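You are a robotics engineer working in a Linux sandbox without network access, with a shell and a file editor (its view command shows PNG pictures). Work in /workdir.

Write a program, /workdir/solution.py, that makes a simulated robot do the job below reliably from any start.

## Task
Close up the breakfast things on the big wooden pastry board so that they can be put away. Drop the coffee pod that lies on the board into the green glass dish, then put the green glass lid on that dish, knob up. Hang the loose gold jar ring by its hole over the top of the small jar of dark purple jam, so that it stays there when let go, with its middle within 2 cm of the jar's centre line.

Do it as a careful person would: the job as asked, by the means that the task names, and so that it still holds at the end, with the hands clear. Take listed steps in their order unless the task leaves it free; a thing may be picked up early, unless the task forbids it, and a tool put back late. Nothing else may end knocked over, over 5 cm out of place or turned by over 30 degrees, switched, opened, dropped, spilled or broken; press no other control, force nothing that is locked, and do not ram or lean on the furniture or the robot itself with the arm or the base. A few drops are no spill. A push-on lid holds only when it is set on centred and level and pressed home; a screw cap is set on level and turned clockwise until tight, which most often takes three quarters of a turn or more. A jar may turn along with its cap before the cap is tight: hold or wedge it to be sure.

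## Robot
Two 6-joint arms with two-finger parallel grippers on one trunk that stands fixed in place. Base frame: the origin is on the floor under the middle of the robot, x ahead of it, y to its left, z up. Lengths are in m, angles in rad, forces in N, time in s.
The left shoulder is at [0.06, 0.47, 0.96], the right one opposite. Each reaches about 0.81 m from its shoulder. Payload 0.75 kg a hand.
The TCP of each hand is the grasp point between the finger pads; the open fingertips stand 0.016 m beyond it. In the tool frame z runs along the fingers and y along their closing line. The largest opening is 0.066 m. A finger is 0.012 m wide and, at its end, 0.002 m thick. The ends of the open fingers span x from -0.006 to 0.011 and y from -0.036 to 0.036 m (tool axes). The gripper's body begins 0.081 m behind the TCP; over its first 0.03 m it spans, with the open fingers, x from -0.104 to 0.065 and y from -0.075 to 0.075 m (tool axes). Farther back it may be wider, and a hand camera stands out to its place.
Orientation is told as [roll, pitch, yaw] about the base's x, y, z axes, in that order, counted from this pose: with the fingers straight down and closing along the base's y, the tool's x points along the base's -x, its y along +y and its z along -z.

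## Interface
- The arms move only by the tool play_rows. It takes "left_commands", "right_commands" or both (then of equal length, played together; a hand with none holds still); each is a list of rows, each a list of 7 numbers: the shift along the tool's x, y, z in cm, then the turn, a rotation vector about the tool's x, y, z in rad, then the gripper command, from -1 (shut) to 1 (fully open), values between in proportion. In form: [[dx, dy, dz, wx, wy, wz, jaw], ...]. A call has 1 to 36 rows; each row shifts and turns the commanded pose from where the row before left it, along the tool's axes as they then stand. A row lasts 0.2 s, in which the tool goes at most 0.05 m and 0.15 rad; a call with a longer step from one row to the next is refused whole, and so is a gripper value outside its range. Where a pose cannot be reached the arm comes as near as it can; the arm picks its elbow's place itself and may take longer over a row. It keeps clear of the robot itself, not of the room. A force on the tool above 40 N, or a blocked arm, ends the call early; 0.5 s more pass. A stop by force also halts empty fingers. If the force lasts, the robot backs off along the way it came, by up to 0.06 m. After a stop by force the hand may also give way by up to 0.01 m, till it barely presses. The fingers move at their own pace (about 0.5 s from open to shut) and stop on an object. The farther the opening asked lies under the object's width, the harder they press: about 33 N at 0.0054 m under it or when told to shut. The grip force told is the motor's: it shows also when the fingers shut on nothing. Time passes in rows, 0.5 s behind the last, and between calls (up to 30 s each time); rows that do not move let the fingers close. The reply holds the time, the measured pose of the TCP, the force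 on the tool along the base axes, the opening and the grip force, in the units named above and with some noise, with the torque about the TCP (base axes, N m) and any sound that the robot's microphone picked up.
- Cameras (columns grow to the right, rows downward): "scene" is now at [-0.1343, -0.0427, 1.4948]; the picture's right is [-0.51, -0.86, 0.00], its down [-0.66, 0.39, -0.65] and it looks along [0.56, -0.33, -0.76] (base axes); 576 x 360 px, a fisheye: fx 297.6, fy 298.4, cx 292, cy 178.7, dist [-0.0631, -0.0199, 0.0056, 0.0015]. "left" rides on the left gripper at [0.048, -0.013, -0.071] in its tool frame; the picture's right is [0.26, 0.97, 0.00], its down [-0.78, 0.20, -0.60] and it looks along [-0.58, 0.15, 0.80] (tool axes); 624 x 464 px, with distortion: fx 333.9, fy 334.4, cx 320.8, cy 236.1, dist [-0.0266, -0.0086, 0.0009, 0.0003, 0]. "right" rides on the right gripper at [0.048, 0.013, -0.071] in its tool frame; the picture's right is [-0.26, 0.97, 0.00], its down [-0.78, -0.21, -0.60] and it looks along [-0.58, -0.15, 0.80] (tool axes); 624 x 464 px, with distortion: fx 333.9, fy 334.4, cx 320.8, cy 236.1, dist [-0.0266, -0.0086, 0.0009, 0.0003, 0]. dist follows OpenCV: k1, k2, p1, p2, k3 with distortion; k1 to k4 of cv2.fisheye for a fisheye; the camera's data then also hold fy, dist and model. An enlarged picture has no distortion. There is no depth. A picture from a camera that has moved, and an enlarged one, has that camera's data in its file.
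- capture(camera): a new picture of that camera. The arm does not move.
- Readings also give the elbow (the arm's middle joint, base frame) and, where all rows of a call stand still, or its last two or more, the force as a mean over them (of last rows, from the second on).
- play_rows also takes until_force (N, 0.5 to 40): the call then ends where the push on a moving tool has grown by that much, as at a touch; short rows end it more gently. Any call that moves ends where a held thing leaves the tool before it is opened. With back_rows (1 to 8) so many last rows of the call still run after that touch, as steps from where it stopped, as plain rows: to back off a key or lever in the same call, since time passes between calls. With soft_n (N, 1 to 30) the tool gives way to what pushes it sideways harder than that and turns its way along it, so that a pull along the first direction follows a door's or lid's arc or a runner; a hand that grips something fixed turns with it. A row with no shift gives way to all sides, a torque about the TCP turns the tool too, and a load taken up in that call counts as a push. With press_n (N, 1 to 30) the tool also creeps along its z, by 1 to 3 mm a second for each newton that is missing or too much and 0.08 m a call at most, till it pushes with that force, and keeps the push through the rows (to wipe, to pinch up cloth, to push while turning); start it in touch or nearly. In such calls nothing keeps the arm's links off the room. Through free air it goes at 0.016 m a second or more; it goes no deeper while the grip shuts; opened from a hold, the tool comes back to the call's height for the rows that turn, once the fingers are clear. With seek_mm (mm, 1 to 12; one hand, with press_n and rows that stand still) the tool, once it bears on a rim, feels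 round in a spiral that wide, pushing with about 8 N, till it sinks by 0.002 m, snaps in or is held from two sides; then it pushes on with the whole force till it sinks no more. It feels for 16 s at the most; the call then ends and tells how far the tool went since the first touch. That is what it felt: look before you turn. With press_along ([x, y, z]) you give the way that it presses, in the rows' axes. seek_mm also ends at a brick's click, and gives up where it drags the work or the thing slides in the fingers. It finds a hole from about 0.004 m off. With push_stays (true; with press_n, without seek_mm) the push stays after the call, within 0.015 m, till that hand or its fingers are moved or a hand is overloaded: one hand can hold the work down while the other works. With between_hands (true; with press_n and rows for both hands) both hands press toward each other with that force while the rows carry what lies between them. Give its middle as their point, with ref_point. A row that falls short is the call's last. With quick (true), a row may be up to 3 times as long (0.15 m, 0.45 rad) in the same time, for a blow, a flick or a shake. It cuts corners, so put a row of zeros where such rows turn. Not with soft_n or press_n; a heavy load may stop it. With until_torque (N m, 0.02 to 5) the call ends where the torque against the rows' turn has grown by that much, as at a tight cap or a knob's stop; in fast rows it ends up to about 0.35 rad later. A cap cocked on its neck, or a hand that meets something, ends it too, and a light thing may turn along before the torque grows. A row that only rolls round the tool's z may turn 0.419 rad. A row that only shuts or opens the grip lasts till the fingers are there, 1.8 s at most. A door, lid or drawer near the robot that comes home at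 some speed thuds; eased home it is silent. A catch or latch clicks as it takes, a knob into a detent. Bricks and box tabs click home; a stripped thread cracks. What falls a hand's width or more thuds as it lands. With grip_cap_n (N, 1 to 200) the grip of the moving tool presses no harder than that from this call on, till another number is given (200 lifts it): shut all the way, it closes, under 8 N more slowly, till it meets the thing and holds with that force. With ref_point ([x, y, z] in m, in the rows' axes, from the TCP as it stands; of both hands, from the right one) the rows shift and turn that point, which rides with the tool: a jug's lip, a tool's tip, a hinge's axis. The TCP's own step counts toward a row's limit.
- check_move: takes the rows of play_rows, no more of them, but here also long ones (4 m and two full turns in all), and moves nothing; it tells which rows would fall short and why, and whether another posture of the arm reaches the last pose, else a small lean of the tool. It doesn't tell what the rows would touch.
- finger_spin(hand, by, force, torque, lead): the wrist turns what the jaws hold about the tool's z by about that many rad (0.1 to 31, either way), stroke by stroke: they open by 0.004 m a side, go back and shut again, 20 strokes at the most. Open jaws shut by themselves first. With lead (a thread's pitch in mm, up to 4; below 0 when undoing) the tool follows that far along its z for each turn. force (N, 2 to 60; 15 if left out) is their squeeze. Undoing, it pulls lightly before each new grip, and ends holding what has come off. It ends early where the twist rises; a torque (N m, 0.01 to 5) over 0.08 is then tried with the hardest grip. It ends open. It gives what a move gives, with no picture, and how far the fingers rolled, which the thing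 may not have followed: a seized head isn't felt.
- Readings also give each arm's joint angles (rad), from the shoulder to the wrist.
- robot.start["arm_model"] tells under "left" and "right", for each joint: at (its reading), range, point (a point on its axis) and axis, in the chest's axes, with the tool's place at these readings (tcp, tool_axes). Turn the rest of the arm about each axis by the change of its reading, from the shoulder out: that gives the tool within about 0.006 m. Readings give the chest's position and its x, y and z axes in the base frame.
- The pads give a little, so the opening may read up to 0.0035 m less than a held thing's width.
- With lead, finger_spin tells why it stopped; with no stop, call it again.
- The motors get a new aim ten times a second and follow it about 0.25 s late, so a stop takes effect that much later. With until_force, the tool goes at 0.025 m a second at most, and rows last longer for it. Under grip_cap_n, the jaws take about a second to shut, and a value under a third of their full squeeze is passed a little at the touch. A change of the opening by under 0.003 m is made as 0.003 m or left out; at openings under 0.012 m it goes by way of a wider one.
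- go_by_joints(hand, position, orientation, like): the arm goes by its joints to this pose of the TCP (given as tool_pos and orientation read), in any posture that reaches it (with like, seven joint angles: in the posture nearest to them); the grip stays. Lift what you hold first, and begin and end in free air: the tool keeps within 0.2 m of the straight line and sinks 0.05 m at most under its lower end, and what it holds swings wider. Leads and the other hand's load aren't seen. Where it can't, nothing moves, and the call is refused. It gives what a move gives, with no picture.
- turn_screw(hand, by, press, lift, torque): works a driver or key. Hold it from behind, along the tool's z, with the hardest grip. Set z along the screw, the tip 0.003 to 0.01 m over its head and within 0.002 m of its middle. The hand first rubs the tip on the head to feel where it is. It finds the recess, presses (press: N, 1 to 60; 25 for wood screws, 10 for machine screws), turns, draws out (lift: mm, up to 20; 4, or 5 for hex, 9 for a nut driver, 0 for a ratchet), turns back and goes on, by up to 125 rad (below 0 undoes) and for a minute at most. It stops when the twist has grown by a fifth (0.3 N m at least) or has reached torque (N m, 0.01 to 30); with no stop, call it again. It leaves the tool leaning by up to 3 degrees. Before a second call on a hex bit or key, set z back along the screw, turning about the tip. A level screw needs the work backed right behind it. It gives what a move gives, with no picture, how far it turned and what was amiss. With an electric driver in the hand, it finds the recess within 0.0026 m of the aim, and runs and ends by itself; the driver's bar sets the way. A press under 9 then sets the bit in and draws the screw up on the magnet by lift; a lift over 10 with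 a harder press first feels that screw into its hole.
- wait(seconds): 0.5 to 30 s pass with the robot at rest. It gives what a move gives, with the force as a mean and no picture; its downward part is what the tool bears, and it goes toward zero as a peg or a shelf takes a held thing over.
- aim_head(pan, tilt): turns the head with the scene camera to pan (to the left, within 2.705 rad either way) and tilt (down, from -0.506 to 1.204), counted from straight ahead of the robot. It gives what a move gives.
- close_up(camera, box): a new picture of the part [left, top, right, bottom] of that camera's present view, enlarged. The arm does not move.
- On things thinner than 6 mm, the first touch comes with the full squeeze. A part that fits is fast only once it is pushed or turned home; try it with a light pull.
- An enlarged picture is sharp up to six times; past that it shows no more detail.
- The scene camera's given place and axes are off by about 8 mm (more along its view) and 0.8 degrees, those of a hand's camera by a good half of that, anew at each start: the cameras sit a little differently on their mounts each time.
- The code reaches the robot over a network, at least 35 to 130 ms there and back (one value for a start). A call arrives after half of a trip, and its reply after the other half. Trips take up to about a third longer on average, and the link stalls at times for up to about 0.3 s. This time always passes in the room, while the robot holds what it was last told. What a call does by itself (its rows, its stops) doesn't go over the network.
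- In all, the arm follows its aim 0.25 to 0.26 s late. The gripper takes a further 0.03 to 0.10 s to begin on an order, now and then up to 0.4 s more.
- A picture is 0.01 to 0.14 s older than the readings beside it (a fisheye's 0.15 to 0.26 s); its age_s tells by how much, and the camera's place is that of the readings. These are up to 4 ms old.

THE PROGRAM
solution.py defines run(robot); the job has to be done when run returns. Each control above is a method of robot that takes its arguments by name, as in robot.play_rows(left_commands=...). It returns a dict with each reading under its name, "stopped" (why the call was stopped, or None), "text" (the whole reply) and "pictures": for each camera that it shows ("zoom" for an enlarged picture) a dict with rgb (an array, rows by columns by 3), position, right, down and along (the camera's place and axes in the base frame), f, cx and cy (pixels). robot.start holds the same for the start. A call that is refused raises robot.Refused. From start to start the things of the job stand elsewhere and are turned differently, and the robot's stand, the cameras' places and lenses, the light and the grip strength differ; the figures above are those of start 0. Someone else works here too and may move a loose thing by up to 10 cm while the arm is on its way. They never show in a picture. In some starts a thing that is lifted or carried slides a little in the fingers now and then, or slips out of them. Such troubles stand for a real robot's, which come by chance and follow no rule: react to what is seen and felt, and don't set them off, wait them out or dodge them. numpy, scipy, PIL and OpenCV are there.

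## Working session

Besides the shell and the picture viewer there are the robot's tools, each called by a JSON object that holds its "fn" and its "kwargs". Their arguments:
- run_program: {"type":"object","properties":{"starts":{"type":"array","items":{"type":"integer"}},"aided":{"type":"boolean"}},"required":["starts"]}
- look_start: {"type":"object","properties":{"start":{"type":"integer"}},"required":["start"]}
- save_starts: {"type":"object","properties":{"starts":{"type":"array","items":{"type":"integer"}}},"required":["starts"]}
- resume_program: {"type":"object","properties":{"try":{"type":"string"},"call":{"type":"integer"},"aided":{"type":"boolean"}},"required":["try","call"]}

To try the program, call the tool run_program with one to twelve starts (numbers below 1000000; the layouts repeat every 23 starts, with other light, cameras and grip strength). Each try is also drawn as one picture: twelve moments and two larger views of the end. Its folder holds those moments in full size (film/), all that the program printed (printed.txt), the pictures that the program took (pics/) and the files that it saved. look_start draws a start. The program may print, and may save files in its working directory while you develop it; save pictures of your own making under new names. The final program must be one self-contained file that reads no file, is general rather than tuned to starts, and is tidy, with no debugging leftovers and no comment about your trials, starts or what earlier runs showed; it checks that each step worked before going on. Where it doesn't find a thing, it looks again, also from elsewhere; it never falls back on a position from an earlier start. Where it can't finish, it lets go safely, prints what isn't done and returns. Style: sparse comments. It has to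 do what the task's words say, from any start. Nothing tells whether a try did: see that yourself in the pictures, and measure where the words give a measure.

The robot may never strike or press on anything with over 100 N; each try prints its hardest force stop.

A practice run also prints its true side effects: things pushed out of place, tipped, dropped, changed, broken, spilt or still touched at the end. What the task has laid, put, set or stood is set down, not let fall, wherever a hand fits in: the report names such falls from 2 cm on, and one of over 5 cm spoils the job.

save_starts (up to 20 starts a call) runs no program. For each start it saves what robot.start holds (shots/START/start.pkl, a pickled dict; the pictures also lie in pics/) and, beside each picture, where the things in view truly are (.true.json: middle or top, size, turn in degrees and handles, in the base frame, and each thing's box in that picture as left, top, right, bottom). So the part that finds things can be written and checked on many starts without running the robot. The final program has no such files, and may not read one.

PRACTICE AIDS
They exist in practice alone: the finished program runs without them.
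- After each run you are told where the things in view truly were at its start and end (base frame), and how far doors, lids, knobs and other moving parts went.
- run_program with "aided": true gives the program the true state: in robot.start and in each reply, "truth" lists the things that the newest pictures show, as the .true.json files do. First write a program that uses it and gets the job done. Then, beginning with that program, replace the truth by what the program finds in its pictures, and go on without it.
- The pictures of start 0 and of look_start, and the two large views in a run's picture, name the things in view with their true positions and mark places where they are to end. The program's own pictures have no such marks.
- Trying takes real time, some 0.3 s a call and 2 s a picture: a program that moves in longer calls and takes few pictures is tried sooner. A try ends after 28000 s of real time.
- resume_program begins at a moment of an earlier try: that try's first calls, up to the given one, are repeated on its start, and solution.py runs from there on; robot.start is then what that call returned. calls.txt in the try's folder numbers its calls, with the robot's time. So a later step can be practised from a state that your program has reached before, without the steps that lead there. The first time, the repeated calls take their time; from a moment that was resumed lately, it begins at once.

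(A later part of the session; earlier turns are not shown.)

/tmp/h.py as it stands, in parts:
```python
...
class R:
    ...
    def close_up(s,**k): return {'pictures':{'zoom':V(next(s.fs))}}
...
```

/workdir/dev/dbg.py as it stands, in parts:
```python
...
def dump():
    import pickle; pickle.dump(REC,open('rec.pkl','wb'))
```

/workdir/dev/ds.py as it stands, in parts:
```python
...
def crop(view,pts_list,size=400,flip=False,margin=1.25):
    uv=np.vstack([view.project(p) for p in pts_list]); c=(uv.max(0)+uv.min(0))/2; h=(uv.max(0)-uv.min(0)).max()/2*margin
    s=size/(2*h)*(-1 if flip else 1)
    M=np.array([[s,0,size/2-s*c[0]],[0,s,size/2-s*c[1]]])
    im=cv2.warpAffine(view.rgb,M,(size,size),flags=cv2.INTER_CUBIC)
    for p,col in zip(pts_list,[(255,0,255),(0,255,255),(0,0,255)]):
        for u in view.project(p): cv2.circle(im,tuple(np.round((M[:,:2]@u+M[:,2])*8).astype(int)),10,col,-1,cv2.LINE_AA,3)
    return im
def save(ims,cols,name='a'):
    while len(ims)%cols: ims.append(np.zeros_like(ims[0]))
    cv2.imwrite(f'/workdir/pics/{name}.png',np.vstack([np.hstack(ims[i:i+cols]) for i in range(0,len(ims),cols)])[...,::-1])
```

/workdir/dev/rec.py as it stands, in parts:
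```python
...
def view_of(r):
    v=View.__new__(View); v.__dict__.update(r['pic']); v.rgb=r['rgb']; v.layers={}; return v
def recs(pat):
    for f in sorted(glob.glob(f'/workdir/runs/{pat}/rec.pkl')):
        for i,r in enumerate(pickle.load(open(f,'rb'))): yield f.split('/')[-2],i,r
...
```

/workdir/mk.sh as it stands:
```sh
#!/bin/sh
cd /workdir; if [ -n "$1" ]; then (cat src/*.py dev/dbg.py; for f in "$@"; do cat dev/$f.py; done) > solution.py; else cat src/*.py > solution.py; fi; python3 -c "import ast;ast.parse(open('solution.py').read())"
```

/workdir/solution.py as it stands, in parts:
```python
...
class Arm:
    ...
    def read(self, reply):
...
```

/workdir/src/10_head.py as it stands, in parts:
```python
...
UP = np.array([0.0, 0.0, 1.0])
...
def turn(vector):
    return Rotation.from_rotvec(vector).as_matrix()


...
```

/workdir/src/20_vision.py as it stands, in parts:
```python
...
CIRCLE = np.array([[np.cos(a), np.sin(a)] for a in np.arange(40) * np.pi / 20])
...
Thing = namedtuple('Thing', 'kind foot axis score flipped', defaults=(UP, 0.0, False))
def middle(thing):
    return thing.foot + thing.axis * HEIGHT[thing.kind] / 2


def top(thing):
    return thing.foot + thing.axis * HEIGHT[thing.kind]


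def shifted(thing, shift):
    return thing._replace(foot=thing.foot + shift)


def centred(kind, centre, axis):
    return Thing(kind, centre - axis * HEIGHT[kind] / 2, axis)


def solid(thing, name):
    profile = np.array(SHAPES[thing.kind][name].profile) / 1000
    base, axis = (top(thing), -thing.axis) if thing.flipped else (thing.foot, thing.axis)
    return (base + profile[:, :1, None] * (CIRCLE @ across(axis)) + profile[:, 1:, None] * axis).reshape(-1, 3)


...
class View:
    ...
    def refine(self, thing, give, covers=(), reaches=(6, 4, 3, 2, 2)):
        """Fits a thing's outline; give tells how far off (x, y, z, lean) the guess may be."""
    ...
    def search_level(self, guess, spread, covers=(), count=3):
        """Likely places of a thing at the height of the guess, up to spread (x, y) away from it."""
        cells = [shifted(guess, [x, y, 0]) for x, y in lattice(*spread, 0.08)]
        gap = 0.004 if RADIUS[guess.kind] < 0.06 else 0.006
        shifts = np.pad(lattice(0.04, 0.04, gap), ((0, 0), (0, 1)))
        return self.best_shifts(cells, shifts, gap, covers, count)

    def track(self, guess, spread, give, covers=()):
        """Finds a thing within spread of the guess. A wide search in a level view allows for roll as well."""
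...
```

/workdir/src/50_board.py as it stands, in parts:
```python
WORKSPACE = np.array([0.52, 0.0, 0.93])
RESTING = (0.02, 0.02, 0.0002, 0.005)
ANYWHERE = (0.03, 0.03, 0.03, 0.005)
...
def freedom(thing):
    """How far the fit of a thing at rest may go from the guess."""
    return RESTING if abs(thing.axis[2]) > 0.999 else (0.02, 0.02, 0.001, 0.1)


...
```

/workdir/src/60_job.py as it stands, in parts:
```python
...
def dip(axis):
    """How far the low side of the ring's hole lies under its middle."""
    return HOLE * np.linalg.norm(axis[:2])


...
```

View /workdir/pics/a.png

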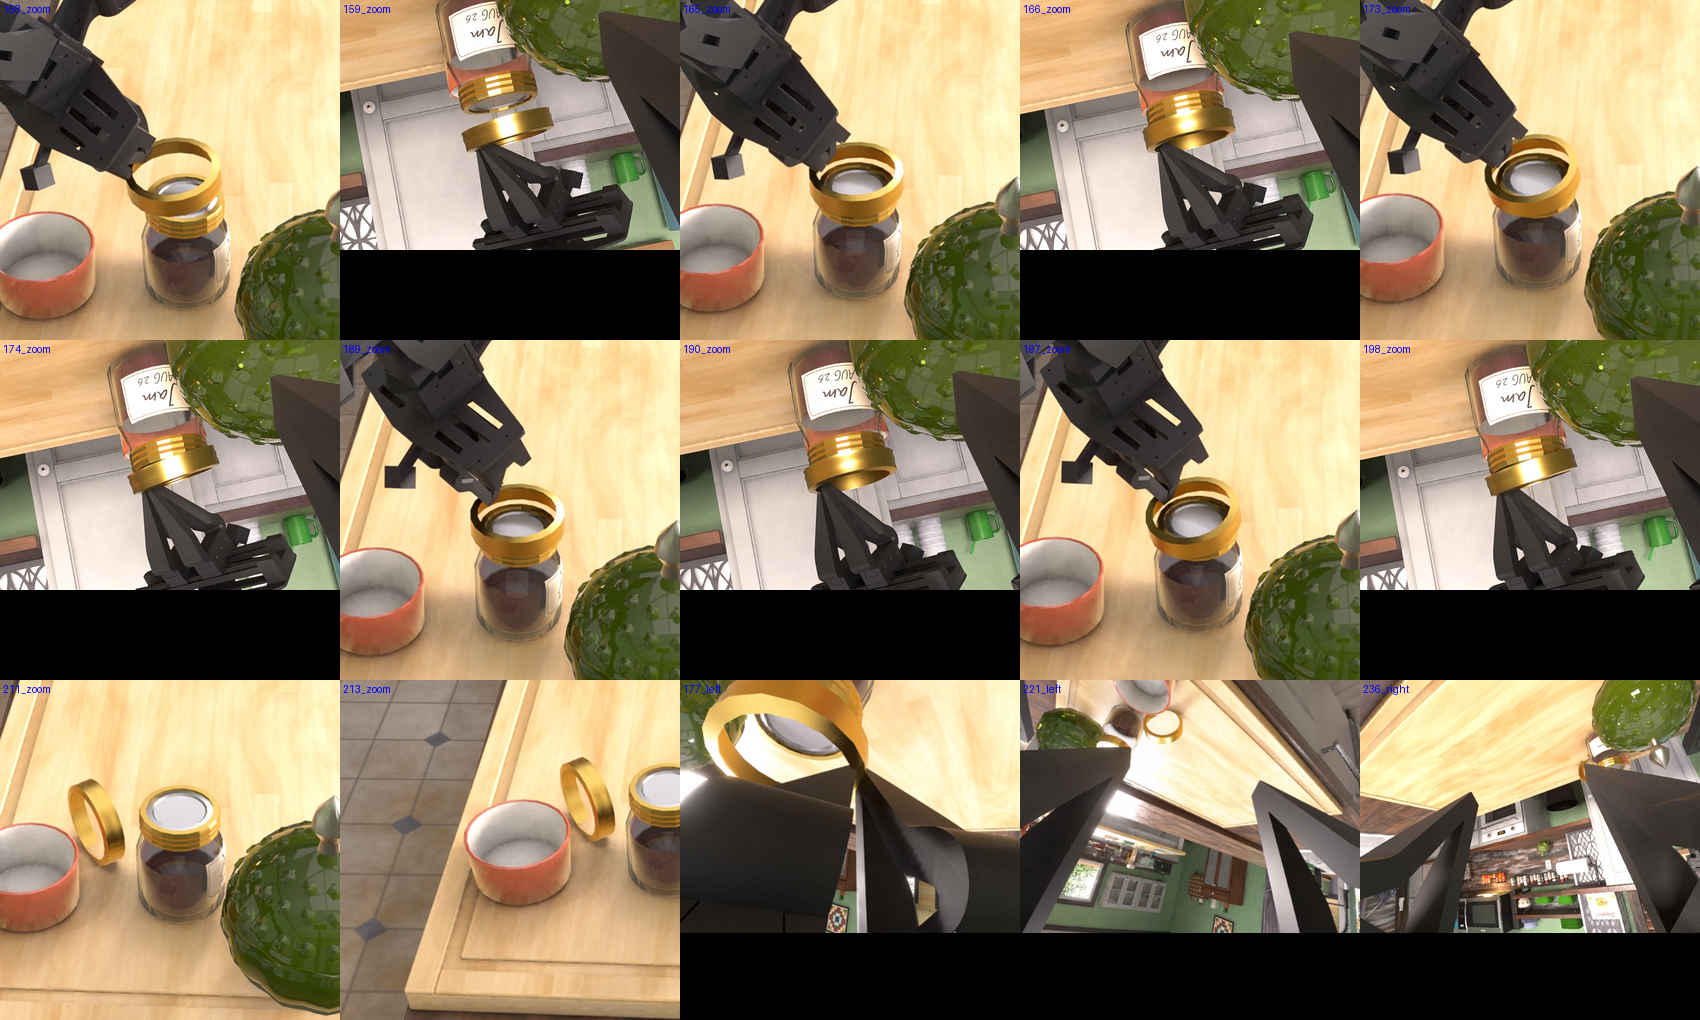

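```bash
cd /workdir && python3 - <<'E'
from PIL import Image, ImageDraw
r='runs/094_start209/pics/'
ns=['173_zoom','174_zoom','193_zoom','194_zoom','197_zoom','198_zoom']
im=Image.new('RGB',(1500,1000))
for i,n in enumerate(ns):
    a=Image.open(r+n+'.png').convert('RGB'); w,h=a.size; s=min(w,h)*0.3
    a=a.crop((w/2-s,h/2-s,w/2+s,h/2+s)).resize((500,500),Image.LANCZOS)
    if i%2: a=a.rotate(180)
    ImageDraw.Draw(a).text((3,3),n,fill=(0,0,255)); im.paste(a,(500*(i//2),500*(i%2)))
im.save('pics/a.png')
E
cat dev/dbg.py; cat dev/t_full.py; cat dev/t_only.py
```

```text
np.set_printoptions(precision=1,suppress=True,linewidth=200)
NAMES={'pod':'coffee pod','ring':'jar ring','jar':'preserve jar','dish':'candy dish','lid':'candy dish lid'}
TR={}; REC=[]; NCALL=[0]
class Spy:
    def __init__(s,r): s._r=r; s.start=r.start; s.Refused=r.Refused
    def __getattr__(s,n):
        f=getattr(s._r,n)
        def g(**kw):
            NCALL[0]+=1; r=f(**kw)
            for t in r.get('truth') or []: TR[t['name']]=t
            for sd in('left','right'):
                if sd+'_commands' in kw and np.linalg.norm(r[sd+'_force'])>28: print('      F',NCALL[0],sd,r[sd+'_force'],r[sd+'_tool_pos'],r[sd+'_orientation'],r[sd+'_joint angles'])
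            if r.get('stopped'): print('  !!',NCALL[0],n,r['stopped'][:90])
            return r
        return g
def tr(k):
    t=TR.get(NAMES.get(k)); return None if t is None else np.array(t['centre'])
def desc(t): return f"{t.kind} mid={middle(t)*1000} ax={t.axis[:2]*57.3} sc={t.score:.2f}"+('' if tr(t.kind) is None else f" err={(middle(t)-tr(t.kind))*1000} ttilt={TR[NAMES[t.kind]]['tilt']}")
def ang(R): return np.array([np.arccos(-R[2,2]),np.arctan2(R[1,2],R[0,2])])*57.3
_track=View.track
def track(self,guess,spread,give,covers=()):
    t=_track(self,guess,spread,give,covers)
    REC.append(dict(rgb=self.rgb,pic={k:v for k,v in self.__dict__.items() if k not in('layers','rgb')},guess=tuple(guess),found=tuple(t),covers=list(covers),spread=spread,give=give,truth=TR.get(NAMES.get(t.kind))))
    if VERB: print('   ',len(REC)-1,'hand ' if self.dist is not None else 'scene',desc(t),'d',(middle(t)-middle(guess))*1000)
    return t
View.track=track; VERB=True
def dump():
    import pickle; pickle.dump(REC,open('rec.pkl','wb'))
import sys
_run=run
def wrap(cls,name,after):
    f=getattr(cls,name)
    def g(self,*a,**k):
        r=f(self,*a,**k); after(self,r,*a); return r
    setattr(cls,name,g)
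def instrument(out):
    S={}
    def say(*a):
        for f in (out,sys.stdout): print(*a,file=f)
    lg=Job.let_go; pk=Job.pick; tri=Job.tried; ex=Board.expect
    def let_go(self,hand):
        k=hand.held.kind; to={'pod':'dish','lid':'dish','ring':'jar'}[k]
        if TR:
            self.board.zoom(middle(hand.load())-hand.bias,0.1); S[k]=f"{k} {ang(hand.pose.rot).round()} {((tr(k)-tr(to))*1000).round()} {TR[NAMES[k]]['tilt']}"
        print('LETGO',NCALL[0],k,S.get(k),hand.width); lg(self,hand)
    def pick(self,thing,*a):
        print('PICK',thing.kind,NCALL[0]); hand=pk(self,thing,*a); print('  w',hand.side,ang(hand.pose.rot),hand.width,'held',middle(hand.held)*1000,'bias',hand.bias*1000,'lean',rotvec(hand.lean)*57.3); return hand
    def tried(self,action,*args):
        def a():
            try: return action(*args)
            except (Setback,self.robot.Refused) as e: print('SB',NCALL[0],str(e)[:110],file=out); raise
        return tri(self,a)
    Job.let_go=let_go; Job.pick=pick; Job.tried=tried
    def res(k,to,extra):
        if k!='ring': return
        s=f"{S.pop(k,k)} -> {((tr(k)-tr(to))*1000).round()} {TR[NAMES[k]]['tilt']}" if TR else k
        print(s,'|',extra)
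    wrap(Board,'pod_share',lambda s,r,d: res('pod','dish',f'{r:.2f}'))
    def rel(r,d): return r and f"{((middle(r)-middle(d))*1000).round()} {np.arccos(r.axis[2])*57.3:.0f} {r.score:.2f}"
    wrap(Board,'lid_over',lambda s,r,d: res('lid','dish',rel(r,d)))
    wrap(Board,'ring_over',lambda s,r,d: say('END',TR and f"{((tr('ring')-tr('jar'))*1000).round()} {TR['jar ring']['tilt']}",'|',rel(r,d)))
    def hk(s,r,h,*a):
        A=np.array([ahead(h.pose.rot),np.cross(UP,ahead(h.pose.rot)),UP])
        t=TR and '%d,%d,%d|%d'%(*(A@((tr('ring')-tr('jar'))*1000-[1,0,54])).round(),TR['jar ring']['tilt'])
        print(t,'h %.0f,%.0f'%tuple(r*1000),'t%.0f b%.2f'%(ang(h.pose.rot)[0],h.joints[4]),end='; ',file=out)
    wrap(Job,'seat',hk)
    def ch(s,r,h):
        if h.held.kind=='ring': print('o%.1f'%(1000*h.overhang()),end=' ',file=out)
    wrap(Job,'check_hold',ch)
    def fd(s,r,k,cam):
        if k=='ring' and (not r or cam is not s or s.things[k].flipped or s.things[k].axis[2]<0.99):
            t=s.things.get(k); print('FIND',getattr(cam,'side','scene'),r and f"{((middle(t)-middle(s.things['jar']))*1000).round()} {np.arccos(t.axis[2])*57.3:.0f} {t.flipped} {t.score:.2f}",tr(k) is not None and f"{((tr(k)-tr('jar'))*1000).round()} {TR['jar ring']['tilt']}",file=out)
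    wrap(Board,'find',fd)
    def sv(s,r):
        global VERB; VERB=True
        for t in s.things.values(): print(desc(t))
    wrap(Board,'survey',sv)
    def expect(self,kind,covers):
        th=self.things[kind]; rf=View.refine; n=len(outline(th,self.wide.eye,covers).points)
        def refine(v,*a,**k):
            r=rf(v,*a,**k); print('   expect',n,desc(r),(middle(r)-middle(th))*1000); return r
        View.refine=refine
        try: ex(self,kind,covers)
        finally: View.refine=rf
    Board.expect=expect
    trc=Arm.trace
    def trace(s,p,stride,learn,fine):
        j=s.joints; trc(s,p,stride,learn,fine)
        if s.held and s.held.kind=='ring': print('     glide',NCALL[0],difference(p[-1],s.pose)[:3]*1000,'dj',(s.joints-j)[1:5]*1000,'lead',s.present_lead()[1:5]*1000,'L',s.leads(s.pose)[:,1:3].T.ravel()*1000,'el %.2f'%s.joints[2])
    Arm.trace=trace
    zm=Board.zoom
    def zoom(self,spot,radius):
        v=zm(self,spot,radius); ZOOMS.append(dict(call=NCALL[0],rgb=v.rgb,pic={k:x for k,x in v.__dict__.items() if k not in('layers','rgb')},things={k:tuple(t) for k,t in self.things.items()},level=self.level,truth=dict(TR))); return v
    Board.zoom=zoom
ZOOMS=[]
def run(robot):
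    global VERB
    out=sys.stdout; sys.stdout=open('log.txt','w'); VERB=False
    instrument(out)
    try: _run(Spy(robot))
    finally:
        dump(); sys.stdout.close(); sys.stdout=out; print(open('log.txt').read().splitlines()[-1])
def _run(robot):
    job = Job(robot); b=job.board; b.aim(*HEAD_AIMS[0])
    for hand in job.hands:
        hand.swing(hand.home); hand.grip(OPEN); hand.look()
    on=tr('lid')[2]>1.02
    keep={k:SHAPES.pop(k) for k in (('pod',) if on else ())}
    if on:
        b.things['dish']=centred('dish',tr('dish')-[0.006,0.002,0.005],UP); b.things['lid']=centred('lid',tr('lid')-[0.006,0.002,0.005],UP)
    b.survey(); SHAPES.update(keep)
    if on: job.placed|={'lid','dish'}
    print('Done' if job.see_through('ring', job.ring_onto_jar, job.ring_is_on) else 'Not done')
ATTEMPTS=2
```

View /workdir/pics/a.png

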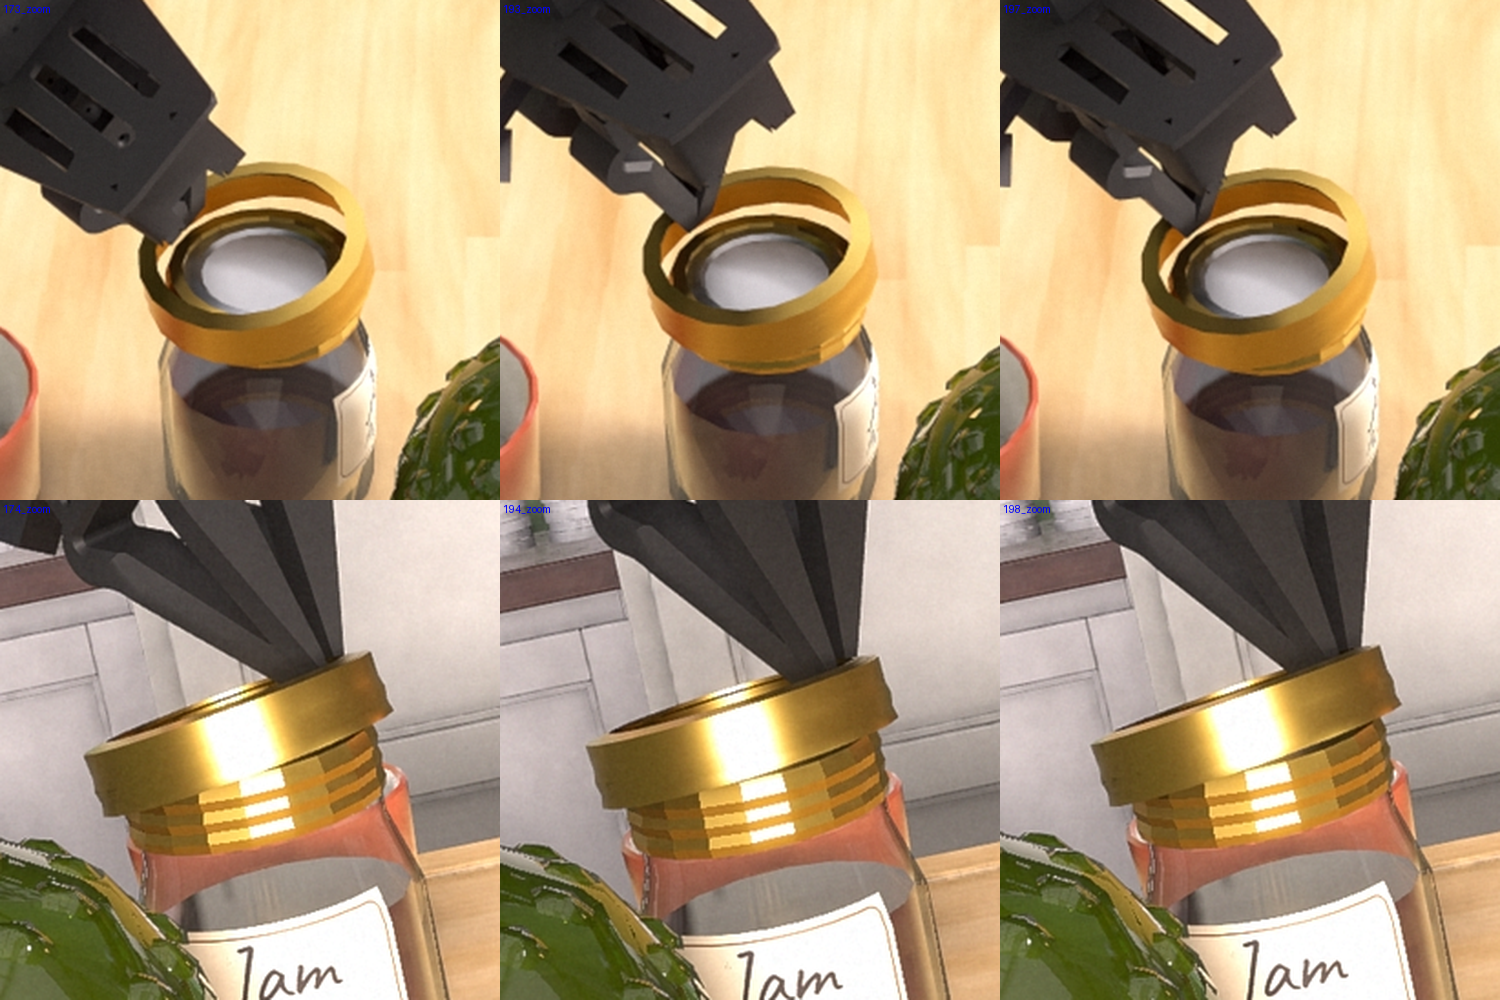

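```bash
cd /workdir && cat dev/rec.py | head -40; cat > dev/t_rec.py <<'E'
import pickle
_run0=run
class Rec:
    def __init__(s,r): s._r=r; s.start=r.start; s.Refused=r.Refused; s.log=[('start',{},r.start)]
    def __getattr__(s,n):
        f=getattr(s._r,n)
        def g(**kw):
            r=f(**kw); s.log.append((n,kw,r)); return r
        return g
def run(robot):
    r=Rec(robot)
    try: _run0(r)
    finally: pickle.dump(r.log,open('replies.pkl','wb'))
E
(cat src/*.py dev/t_rec.py) > solution.py; python3 -c "import ast;ast.parse(open('solution.py').read())"
```

```text
import pickle,sys,glob,time
exec(''.join(open(f).read() for f in sorted(glob.glob('/workdir/src/*.py'))))
exec(open('/workdir/dev/ds.py').read())
np.set_printoptions(precision=1,suppress=True,linewidth=200)
def view_of(r):
    v=View.__new__(View); v.__dict__.update(r['pic']); v.rgb=r['rgb']; v.layers={}; return v
def recs(pat):
    for f in sorted(glob.glob(f'/workdir/runs/{pat}/rec.pkl')):
        for i,r in enumerate(pickle.load(open(f,'rb'))): yield f.split('/')[-2],i,r
def zooms(pat):
    for f in sorted(glob.glob(f'/workdir/runs/{pat}/zooms.pkl')): yield f.split('/')[-2],pickle.load(open(f,'rb'))
```

{"fn": "run_program", "kwargs": {"starts": [209], "aided": true}}

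```text
start 209: the program ran to its end; ended at 167 s after 161 calls; force stops 0; side effects: none; picture: runs/095_start209/film.png
truly, at the start (base frame, m): coffee pod middle [0.38, 0.135, 0.956], turned 0.0 degrees; candy dish middle [0.4, -0.085, 0.967], turned 0.0 degrees; candy dish lid middle [0.4, -0.235, 0.983], turned 0.0 degrees; jar ring middle [0.382, 0.04, 0.942], turned 0.0 degrees; preserve jar middle [0.475, 0.03, 0.98], turned 0.0 degrees; ramekin middle [0.47, 0.145, 0.957], turned 0.0 degrees
truly, at the end (base frame, m): candy dish middle [0.4, -0.085, 0.967], turned 0.0 degrees; candy dish lid middle [0.403, -0.082, 1.049], turned 46.0 degrees; jar ring middle [0.475, 0.024, 1.004], turned 15.0 degrees; preserve jar middle [0.473, 0.023, 0.98], turned -5.0 degrees; ramekin middle [0.47, 0.145, 0.957], turned 0.0 degrees
truly, parts that move: island top drawer slides from 0 (shut) to 410 (open) mm: 0 at the start, 0 to 0 on the way, 0 at the end
Setback: the lid has been moved
Done.
```

```bash
cd /workdir && cat > solution.py <<'E'
def run(robot):
    r=robot.capture(camera='scene')
    for t in r['truth']:
        if 'jar' in t['name']: print({k:v for k,v in t.items() if k not in ('box','handles')})
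    for k in ('left_tool_pos','left_orientation','left_gripper_width','left_joint angles','left_force'): print(k,r[k])
E
```

```text
(no output)
```

{"fn": "resume_program", "kwargs": {"try": "094_start209", "call": 174, "aided": true}}

```text
start 209: the program crashed; ended at 178 s after 1 calls; force stops 0; side effects: jar band is still touched; picture: runs/096_start209/film.png
truly, at the start (base frame, m): coffee pod middle [0.38, 0.135, 0.956], turned 0.0 degrees; candy dish middle [0.4, -0.085, 0.967], turned 0.0 degrees; candy dish lid middle [0.4, -0.235, 0.983], turned 0.0 degrees; jar ring middle [0.382, 0.04, 0.942], turned 0.0 degrees; preserve jar middle [0.475, 0.03, 0.98], turned 0.0 degrees; ramekin middle [0.47, 0.145, 0.957], turned 0.0 degrees
truly, at the end (base frame, m): candy dish middle [0.4, -0.085, 0.967], turned 0.0 degrees; candy dish lid middle [0.401, -0.083, 1.049], turned 35.0 degrees; jar ring middle [0.48, 0.031, 1.03], turned 14.0 degrees; preserve jar middle [0.479, 0.028, 0.98], turned -2.0 degrees; ramekin middle [0.47, 0.145, 0.957], turned 0.0 degrees; pastry board middle [0.72, -0.048, 0.922], turned -1.0 degrees; island top drawer middle [0.63, -0.029, 0.744], slid to 0.0 (shut 0.0, open 0.41)
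truly, parts that move: island top drawer slides from 0 (shut) to 410 (open) mm: 0 at the start, 0 to 0 on the way, 0 at the end
{'name': 'jar ring', 'centre': [0.48, 0.031, 1.03], 'size': [0.069, 0.071, 0.016], 'yaw': 14.0, 'tilt': 12, 'foot_top_z': [1.013, 1.047]}
{'name': 'preserve jar', 'centre': [0.479, 0.028, 0.98], 'size': [0.07, 0.067, 0.092], 'yaw': -2.0, 'tilt': 0, 'foot_top_z': [0.934, 1.026]}
Traceback (most recent call last):
  File "solution.py", line 5, in run
    for k in ('left_tool_pos','left_orientation','left_gripper_width','left_joint angles','left_force'): print(k,r[k])
                                                                                                                 ~^^^
KeyError: 'left_tool_pos'
```

```bash
cd /workdir && ./mk.sh && cat > dev/w1.py <<'E'
exec(open('/workdir/dev/rec.py').read())
import json
from PIL import Image
def load(run,n):
    d=json.load(open(f'/workdir/runs/{run}/pics/{n}.json')); d['rgb']=np.array(Image.open(f'/workdir/runs/{run}/pics/{n}.png').convert('RGB')); return View(d)
if __name__=='__main__':
    run='094_start209'
    print(json.load(open(f'/workdir/runs/{run}/pics/197_zoom.json')))
    v=load(run,'178_zoom'); jar=v.track(Thing('jar',np.array([0.479,0.028,0.934])),0.02,ANYWHERE); print(jar.foot*1000,jar.score)
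    v=load(run,'124_zoom'); j0=v.track(Thing('jar',np.array([0.479,0.028,0.934])),0.02,ANYWHERE); print(j0.foot*1000,j0.score)
    for n in ('173_zoom','193_zoom','197_zoom'):
        v=load(run,n); j=v.refine(j0,RESTING); print(n,j.foot*1000,j.score)
        for dz in (-0.003,-0.005,-0.007):
            g=Thing('ring',top(j)+[0.001,0.002,dz]); s=v.track(g,0.005,(0.005,)*3+(0.07,),[solid(j,'band')])
            print('  ',dz,(s.foot-top(j))*1000,s.axis[:2]*57.3,round(s.score,2))
E
python3 dev/w1.py; ls runs/*/rec.pkl | wc -l; ls -d runs/0[78]*/rec.pkl | cut -d/ -f2 | tr '\n' ' '
```

```text
{'position': [-0.1167, 0.0001, 1.5047], 'right': [-0.0005, -1.0, 0.0], 'down': [-0.6819, 0.0003, -0.7315], 'along': [0.7315, -0.0004, -0.6819], 'f': 1721.4, 'cx': 355.0, 'cy': 437.8, 'age_s': 0.209}
[488.7  25.8 929.6] 0.599819027726363
[484.9  27.3 931.1] 0.6993255167982195
173_zoom [486.4  25.4 931.1] 0.5803625011466691
   -0.003 [ 1.1  1.5 -3.9] [-6.1  7.3] 0.68
   -0.005 [ 1.6  1.6 -4.4] [-6.4  7.5] 0.69
   -0.007 [ 1.7  2.2 -7.3] [-1.8  2.7] 0.54
193_zoom [488.   24.7 931.1] 0.5638231633571603
   -0.003 [ 2.   1.1 -3.2] [-3.7  6.8] 0.75
   -0.005 [ 1.6  1.9 -5.8] [-1.6  1.6] 0.58
   -0.007 [ 2.4  2.  -6.5] [-1.7  1.6] 0.58
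197_zoom [487.5  24.6 931.1] 0.5846713754354091
   -0.003 [ 1.3  1.5 -3.9] [-6.   8.6] 0.74
   -0.005 [ 2.   1.6 -4.5] [-6.1  8.6] 0.75
   -0.007 [ 1.3  2.4 -7.2] [-3.2  2.6] 0.58
125
070_start15 071_start15 072_start0 072_start12 072_start15 072_start19 072_start5 072_start8 075_start0 075_start10 075_start12 075_start19 075_start2 075_start5 075_start6 075_start8 076_start0 076_start10 076_start12 076_start2 076_start5 076_start8 084_start151 085_start151 086_start0 086_start11 086_start13 086_start4 087_start11 087_start7 089_start176 
```

```bash
cd /workdir && cat > dev/w2.py <<'E'
exec(open('/workdir/dev/rec.py').read())
rows=[]
for pat in ('07[256]*','08*'):
  for run,i,r in recs(pat):
    g=Thing(*r['guess'])
    if g.kind!='ring' or r['spread']!=0.005 or not r['truth']: continue
    v=view_of(r); t0=time.time()
    a=v.track(g,r['spread'],r['give'],r['covers']); t1=time.time()
    gs=[centred('ring',middle(g)+0.002*UP,turn(0.15*np.append(c,0))@g.axis)._replace(flipped=g.flipped) for c in CIRCLE[::8]]
    alts=[v.refine(x,r['give'],r['covers']) for x in gs]; t2=time.time()
    b=max([a]+[x._replace(score=x.score-0.03) for x in alts],key=lambda f:f.score)
    tl=lambda t:np.degrees(np.arccos(t.axis[2]))
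    hi=lambda t:1000*(t.foot[2]+dip(t.axis))
    rows.append((v.eye[2]>1.4,r['truth']['tilt'],tl(g),tl(a),a.score,tl(b),b.score,hi(b)-hi(a),t1-t0,t2-t1))
    if b is not a: print(run,i,np.array(rows[-1][:8])*[1,1,1,1,100,1,100,1])
R=np.array(rows); print(len(R),R[:,8:].mean(0)*1000)
for s in (1,0):
    q=R[R[:,0]==s]; print(s,len(q),'err old',np.percentile(abs(q[:,3]-q[:,1]),[50,90,99]),'new',np.percentile(abs(q[:,5]-q[:,1]),[50,90,99]),'score',np.percentile(q[:,6]*100,[1,10,50]))
E
python3 dev/w2.py
```

```text
072_start5 17 [ 0.   3.   2.3  2.5 84.5  3.5 85.8  0.6]
075_start6 21 [ 1.   5.  18.2  9.9 65.5  6.1 72.7  0.7]
075_start8 21 [ 0.  17.  16.3 12.  78.8 16.3 79.1  1.6]
086_start0 42 [ 1.   1.   0.9  2.2 45.9  5.5 46.   0.8]
086_start0 43 [ 0.   1.   0.9  0.4 64.2  4.6 64.4  1.4]
089_start176 15 [ 1.   1.   0.4  2.1 51.1  5.  54.2  1.7]
089_start176 17 [ 1.   1.   0.6  0.8 49.3  5.2 73.1  1.9]
190 [68.6 69.2]
1 95 err old [0.8 2.3 5.2] new [0.9 2.4 4.8] score [ 0.  65.4 75.2]
0 95 err old [0.6 1.8 5.3] new [0.6 1.8 4.4] score [62.8 65.6 78. ]
```

```bash
cd /workdir && cat > dev/w3.py <<'E'
__name__='x'
exec(open('/workdir/dev/w1.py').read())
run='094_start209'
v=load(run,'147_zoom'); j=v.track(Thing('jar',np.array([0.475,0.03,0.934])),0.05,(0.03,0.03,0.03,0.06)); j=v.track(j,0.006,(0.015,)*3+(0.04,)); print(j.foot*1000,j.axis*57.3,j.score)
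fix=turn(np.cross(j.axis,UP)); T=top(j)
def rv(n):
    v=load(run,n); v.eye=T+fix@(v.eye-T); v.axes=v.axes@fix.T; return v
jr=Thing('jar',T-0.092*UP)
js=load(run,'124_zoom').track(Thing('jar',np.array([0.479,0.028,0.934])),0.02,ANYWHERE)
def multi(v,g,cov,up,n,k):
    a=v.track(g,0.005,(0.005,)*3+(0.07,),cov)
    gs=[centred('ring',middle(g)+up*UP,turn(k*np.append(c,0))@g.axis) for c in CIRCLE[::n]]
    return a,max([a]+[x._replace(score=x.score-0.03) for x in (v.refine(x,(0.005,)*3+(0.07,),cov) for x in gs)],key=lambda f:f.score)
for ns in (('173','174'),('193','194'),('197','198')):
  for v,j0 in ((load(run,ns[0]+'_zoom'),js),(rv(ns[1]+'_zoom'),jr)):
    for dz in (-0.005,-0.007,-0.009):
        g=Thing('ring',top(j0)+[0.005,-0.002,dz]); j=shifted(j0,[0.002,-0.001,0])
        print(ns,dz,*[f'{(s.foot-top(j))*1000} {s.axis[:2]*57.3} {s.score:.2f} hi {1000*((s.foot-top(j))[2]+dip(s.axis)):.1f} |' for s in multi(v,g,[solid(j,'band')],0.002,8,0.15)])
E
python3 dev/w3.py
```

```text
[491.1  41.6 933.1] [-0.6  0.4 57.3] 0.7011405949669692
('173', '174') -0.005 [ 3.2  0.6 -5.5] [-5.7  7. ] 0.65 hi -0.6 | [ 1.6  0.5 -5.2] [-7.8  8.7] 0.69 hi 1.1 |
('173', '174') -0.007 [ 2.4  1.2 -7.9] [-1.6  3. ] 0.56 hi -6.0 | [ 2.5  0.5 -6.1] [-8.7  7.1] 0.67 hi -0.1 |
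('173', '174') -0.009 [ 3.2  1.4 -8.9] [-2.2  3.1] 0.57 hi -6.8 | [ 3.1  0.6 -6.6] [-8.8  7. ] 0.67 hi -0.6 |
('173', '174') -0.005 [ 0.3 -0.1 -5.5] [-4.5  6.6] 0.75 hi -1.2 | [ 0.4 -0.1 -4.1] [-7.   8.9] 0.78 hi 2.0 |
('173', '174') -0.007 [ 0.3  0.3 -5.6] [-4.6  6.4] 0.75 hi -1.3 | [ 0.4 -0.1 -4.1] [-6.9  8.8] 0.78 hi 1.9 |
('173', '174') -0.009 [ 0.3  0.5 -5.6] [-4.6  6.4] 0.75 hi -1.3 | [ 0.3 -0.  -4.9] [-5.5  8. ] 0.76 hi 0.3 |
('193', '194') -0.005 [ 4.5 -0.5 -4.1] [-3.4  6.6] 0.76 hi -0.1 | [ 4.5 -0.5 -4.1] [-3.4  6.6] 0.76 hi -0.1 |
('193', '194') -0.007 [ 4.1  0.3 -6.6] [-1.3  1.3] 0.57 hi -5.7 | [ 3.8 -0.5 -4.1] [-4.8  7.5] 0.73 hi 0.7 |
('193', '194') -0.009 [ 6.  -0.4 -5.1] [-3.4  6.5] 0.75 hi -1.2 | [ 6.  -0.4 -5.1] [-3.4  6.5] 0.75 hi -1.2 |
('193', '194') -0.005 [ 2.6 -0.5 -4.1] [-3.2  5.1] 0.74 hi -0.9 | [ 2.5 -0.3 -2.9] [-4.4  8. ] 0.78 hi 2.0 |
('193', '194') -0.007 [ 2.6 -0.2 -4.3] [-3.1  4.8] 0.73 hi -1.2 | [ 2.4 -0.1 -3. ] [-4.4  7.9] 0.78 hi 1.9 |
('193', '194') -0.009 [ 2.6 -0.  -4.4] [-3.2  4.8] 0.73 hi -1.3 | [ 2.4  0.4 -3.2] [-4.2  7.8] 0.77 hi 1.6 |
('197', '198') -0.005 [ 4.  -0.2 -4.9] [-4.9  8. ] 0.74 hi 0.2 | [ 4.  -0.2 -4.9] [-4.9  8. ] 0.74 hi 0.2 |
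('197', '198') -0.007 [ 3.6  0.5 -7.3] [-0.5  2.6] 0.57 hi -5.8 | [ 3.5 -0.1 -5.2] [-6.6  9.1] 0.73 hi 0.9 |
('197', '198') -0.009 [ 4.4  0.7 -8.3] [-0.7  1.8] 0.59 hi -7.3 | [ 4.4  0.7 -8.3] [-0.7  1.8] 0.59 hi -7.3 |
('197', '198') -0.005 [ 2.3 -0.6 -4.3] [-5.6  8.5] 0.80 hi 1.3 | [ 2.1 -0.8 -3.8] [-6.2  9.7] 0.81 hi 2.4 |
('197', '198') -0.007 [ 2.2 -0.3 -5.6] [-4.6  6. ] 0.76 hi -1.5 | [ 2.1 -0.5 -3.9] [-6.2  9.7] 0.81 hi 2.4 |
('197', '198') -0.009 [ 2.2  0.3 -6.1] [-4.6  5. ] 0.73 hi -2.5 | [ 2.1 -0.3 -3.9] [-6.3  9.6] 0.81 hi 2.3 |
```

```bash
cd /workdir && cat > solution.py <<'E'
import numpy as np
def run(robot):
    def show(tag,r):
        t={t['name']:t for t in robot.close_up(camera='scene',box=[235,115,335,215])['truth']}
        a,j=t['jar ring'],t['preserve jar']
        print(tag,np.round(1000*(np.array(a['centre'])-j['centre'])),a['tilt'],'jar',j['centre'],j['tilt'],*[r[k] for k in ('left_tool_pos','left_orientation','left_gripper_width','left_force')])
    show('0',robot.wait(seconds=0.5))
    j=2*0.028/0.066-1
    show('open',robot.play_rows(left_commands=[[0]*6+[j]],grip_cap_n=200))
    for w in (1,-2,2,-2):
        show('rock',robot.play_rows(left_commands=[[0,0,-0.05,0,0.06*w,0,j]]*2))
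E
```

```text
(no output)
```

{"fn": "resume_program", "kwargs": {"try": "094_start209", "call": 174, "aided": true}}

```text
start 209: the program ran to its end; ended at 185 s after 12 calls; force stops 0; side effects: none; picture: runs/097_start209/film.png
truly, at the start (base frame, m): coffee pod middle [0.38, 0.135, 0.956], turned 0.0 degrees; candy dish middle [0.4, -0.085, 0.967], turned 0.0 degrees; candy dish lid middle [0.4, -0.235, 0.983], turned 0.0 degrees; jar ring middle [0.382, 0.04, 0.942], turned 0.0 degrees; preserve jar middle [0.475, 0.03, 0.98], turned 0.0 degrees; ramekin middle [0.47, 0.145, 0.957], turned 0.0 degrees
truly, at the end (base frame, m): candy dish middle [0.4, -0.085, 0.967], turned 0.0 degrees; candy dish lid middle [0.401, -0.083, 1.049], turned 35.0 degrees; jar ring middle [0.474, 0.029, 1.027], turned 22.0 degrees; preserve jar middle [0.476, 0.025, 0.981], turned 4.0 degrees; ramekin middle [0.47, 0.145, 0.957], turned 0.0 degrees; pastry board middle [0.72, -0.048, 0.922], turned -1.0 degrees
0 [ 1.  3. 50.] 12 jar [0.479, 0.028, 0.98] 0 [0.5008, 0.0544, 1.0406] [0.098, -0.356, -0.977] 0.0014 [17.6, -17.3, 15.1]
open [-1.  4. 47.] 18 jar [0.475, 0.023, 0.98] 0 [0.5029, 0.0579, 1.0415] [0.105, -0.351, -0.974] 0.0275 [-20.5, 21.5, -12.6]
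rock [-1.  4. 47.] 18 jar [0.475, 0.023, 0.98] 0 [0.5002, 0.0575, 1.0454] [0.101, -0.312, -0.972] 0.0275 [-10.4, 12.1, -4.9]
rock [-1.  5. 46.] 19 jar [0.475, 0.024, 0.981] 1 [0.5, 0.0545, 1.0574] [0.112, -0.574, -0.993] 0.0275 [18.1, -18.0, 17.5]
rock [-1.  4. 47.] 17 jar [0.476, 0.024, 0.98] 0 [0.4987, 0.0581, 1.0415] [0.098, -0.302, -0.972] 0.0275 [-16.6, 16.5, -8.7]
rock [-2.  4. 46.] 19 jar [0.476, 0.025, 0.981] 1 [0.4994, 0.0551, 1.0574] [0.108, -0.569, -0.991] 0.0275 [18.0, -16.6, 18.1]
```

```bash
cd /workdir && cat > solution.py <<'E'
import numpy as np
def run(robot):
    def show(tag,r):
        t={t['name']:t for t in robot.close_up(camera='scene',box=[235,115,335,215])['truth']}
        a,j=t['jar ring'],t['preserve jar']
        print(tag,np.round(1000*(np.array(a['centre'])-j['centre'])),a['tilt'],'jar',j['centre'],j['tilt'],*[r[k] for k in ('left_tool_pos','left_orientation','left_gripper_width','left_force')])
    print(robot.start['text'][-300:])
    show('0',robot.start)
E
```

```text
(no output)
```

{"fn": "resume_program", "kwargs": {"try": "094_start209", "call": 176, "aided": true}}

```text
start 209: the program ran to its end; ended at 184 s after 1 calls; force stops 0; side effects: none; picture: runs/098_start209/film.png
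truly, at the start (base frame, m): coffee pod middle [0.38, 0.135, 0.956], turned 0.0 degrees; candy dish middle [0.4, -0.085, 0.967], turned 0.0 degrees; candy dish lid middle [0.4, -0.235, 0.983], turned 0.0 degrees; jar ring middle [0.382, 0.04, 0.942], turned 0.0 degrees; preserve jar middle [0.475, 0.03, 0.98], turned 0.0 degrees; ramekin middle [0.47, 0.145, 0.957], turned 0.0 degrees
truly, at the end (base frame, m): candy dish middle [0.4, -0.085, 0.967], turned 0.0 degrees; candy dish lid middle [0.401, -0.083, 1.049], turned 35.0 degrees; jar ring middle [0.529, 0.096, 0.965], turned 33.0 degrees; preserve jar middle [0.474, 0.022, 0.98], turned -5.0 degrees; ramekin middle [0.47, 0.145, 0.957], turned 0.0 degrees; pastry board middle [0.72, -0.048, 0.922], turned -1.0 degrees
ight_joint angles: [0.038, 0.41, 0.0, 1.025, 0.791, 1.709, -1.506]
right_elbow: [0.2342, -0.4629, 1.2109]
left joints allow a turn about the tool's z of: [2.793, -3.142]
chest position: [-0.0003, 0.0, 0.9599]
chest axes: [[1.0, 0.0, 0.0], [0.0, 1.0, 0.0], [0.0, 0.0, 1.0]]
head pan, tilt: [0.0, 0.75]
0 [ 55.  74. -15.] 89 jar [0.474, 0.022, 0.98] 0 [0.4996, 0.0599, 1.0715] [0.113, -0.387, -0.979] 0.0275 [-15.2, 14.1, -8.0]
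```

```bash
cd /workdir && cat > dev/w4.py <<'E'
__name__='x'
exec(open('/workdir/dev/w1.py').read())
run='094_start209'
for n in range(211,219):
    d=json.load(open(f'/workdir/runs/{run}/pics/{n}_zoom.json')); print(n,d['f'])
v=load(run,'216_zoom'); z=load(run,'211_zoom')
level=0.931
t0=time.time(); F=[]
for a in CIRCLE[:20:3]:
    g=centred('ring',np.append(WORKSPACE[:2],level+0.033),np.append(a,0))
    F+=[v.refine(c,freedom(g)) for c in v.search_level(g,(0.24,0.4),count=5)]
print(time.time()-t0)
for f in sorted(F,key=lambda f:-f.score)[:8]:
    e=[z.refine(f._replace(flipped=w),freedom(f)) for w in (False,True)]
    print(middle(f)*1000,f.axis*100,round(f.score,2),'|',*[f'{middle(x)*1000} {x.axis*100} {x.score:.2f}' for x in e])
E
python3 dev/w4.py; grep -l "" runs/*/printed.txt | wc -l; grep -c "ring was not found" runs/*/printed.txt | grep -v ":0"
```

```text
211 1736.4
212 1726.4
213 1678.2
214 1738.9
215 498.7
216 1726.4
217 1692.4
218 1680.6
2.28193736076355
[538.9  91.5 963.8] [-54.8  83.7   1. ] 0.74 | [539.2  91.6 963.7] [-54.1  84.1   1.4] 0.74 [540.   90.1 963.8] [-54.2  84.    1.1] 0.60
[549.4  21.2 964. ] [99.4  4.3  9.6] 0.53 | [549.7  21.2 964. ] [99.4  4.9 10. ] 0.54 [550.9  21.6 964.1] [99.6  5.  -7.8] 0.46
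[548.7  19.3 964. ] [97.8 19.5  7.4] 0.5 | [549.7  20.7 964. ] [99.2  8.1  9.3] 0.53 [550.5  20.9 964.1] [99.3  9.6 -6.4] 0.47
[411.7 -31.  964. ] [-27.9  96.   -0.9] 0.49 | [411.7 -30.8 964. ] [-28.7  95.8  -1.5] 0.47 [414.9 -32.2 964. ] [-30.8  95.1  -1.9] 0.45
[545.3  81.9 964. ] [-25.7  95.6 -13.8] 0.48 | [545.9  82.4 964. ] [-28.4  94.3 -17.6] 0.48 [545.6  82.2 964. ] [-27.7  94.7 -16.2] 0.50
[402.9 -41.5 964. ] [-65.7  75.4   2.2] 0.46 | [402.6 -41.4 964. ] [-64.9  76.1   2.3] 0.45 [402.5 -42.6 963.9] [-64.9  76.    4.2] 0.47
[463.7 -39.5 964. ] [56.4 82.6 -1.7] 0.46 | [464.9 -38.3 964. ] [55.4 83.2  2.7] 0.45 [464.5 -41.5 964. ] [58.5 81.1  1.7] 0.46
[434.4 -48.2 964. ] [11.8 99.3 -0.1] 0.45 | [434.2 -46.6 964. ] [ 5.2 99.8 -2.7] 0.50 [432.6 -46.8 964. ] [ 6.5 99.8 -0.7] 0.48
359
runs/035_start1/printed.txt:5
runs/035_start6/printed.txt:5
runs/038_start1/printed.txt:5
runs/039_start19/printed.txt:5
runs/039_start3/printed.txt:5
runs/039_start4/printed.txt:5
runs/057_start0/printed.txt:4
runs/086_start11/printed.txt:5
runs/094_start209/printed.txt:5
```

```bash
cd /workdir && ls runs/086_start11 runs/086_start11/film; cat runs/086_start11/printed.txt | cut -c1-300 | head -5; python3 - <<'E'
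from PIL import Image, ImageDraw
rs=['035_start1','035_start6','038_start1','039_start19','039_start3','039_start4','057_start0','086_start11']
im=Image.new('RGB',(1600,500))
for i,r in enumerate(rs):
    a=Image.open(f'/workdir/runs/{r}/film.png').crop((160,680,480,880)).resize((400,250),Image.LANCZOS); ImageDraw.Draw(a).text((3,3),r,fill=(0,0,255)); im.paste(a,(400*(i%4),250*(i//4)))
im.save('/workdir/pics/a.png')
E
```

```text
runs/086_start11:
calls.txt
film
film.png
log.txt
pics
printed.txt
rec.pkl
solution.py

runs/086_start11/film:
00_0s.png
01_15s.png
02_34s.png
03_55s.png
04_71s.png
05_88s.png
06_110s.png
07_133s.png
08_160s.png
09_190s.png
10_231s.png
11_258s.png
SB 44 DROP
pod True [-4. -2.  5.] 0.932 0
SB 165 the left arm was stopped: stopped in row 1 (left hand): the force on the tool passed its limit at 40 N (the re
END [-718.  202. -968.] 177 | None
FIND scene False [-719.  202. -972.] 180
```

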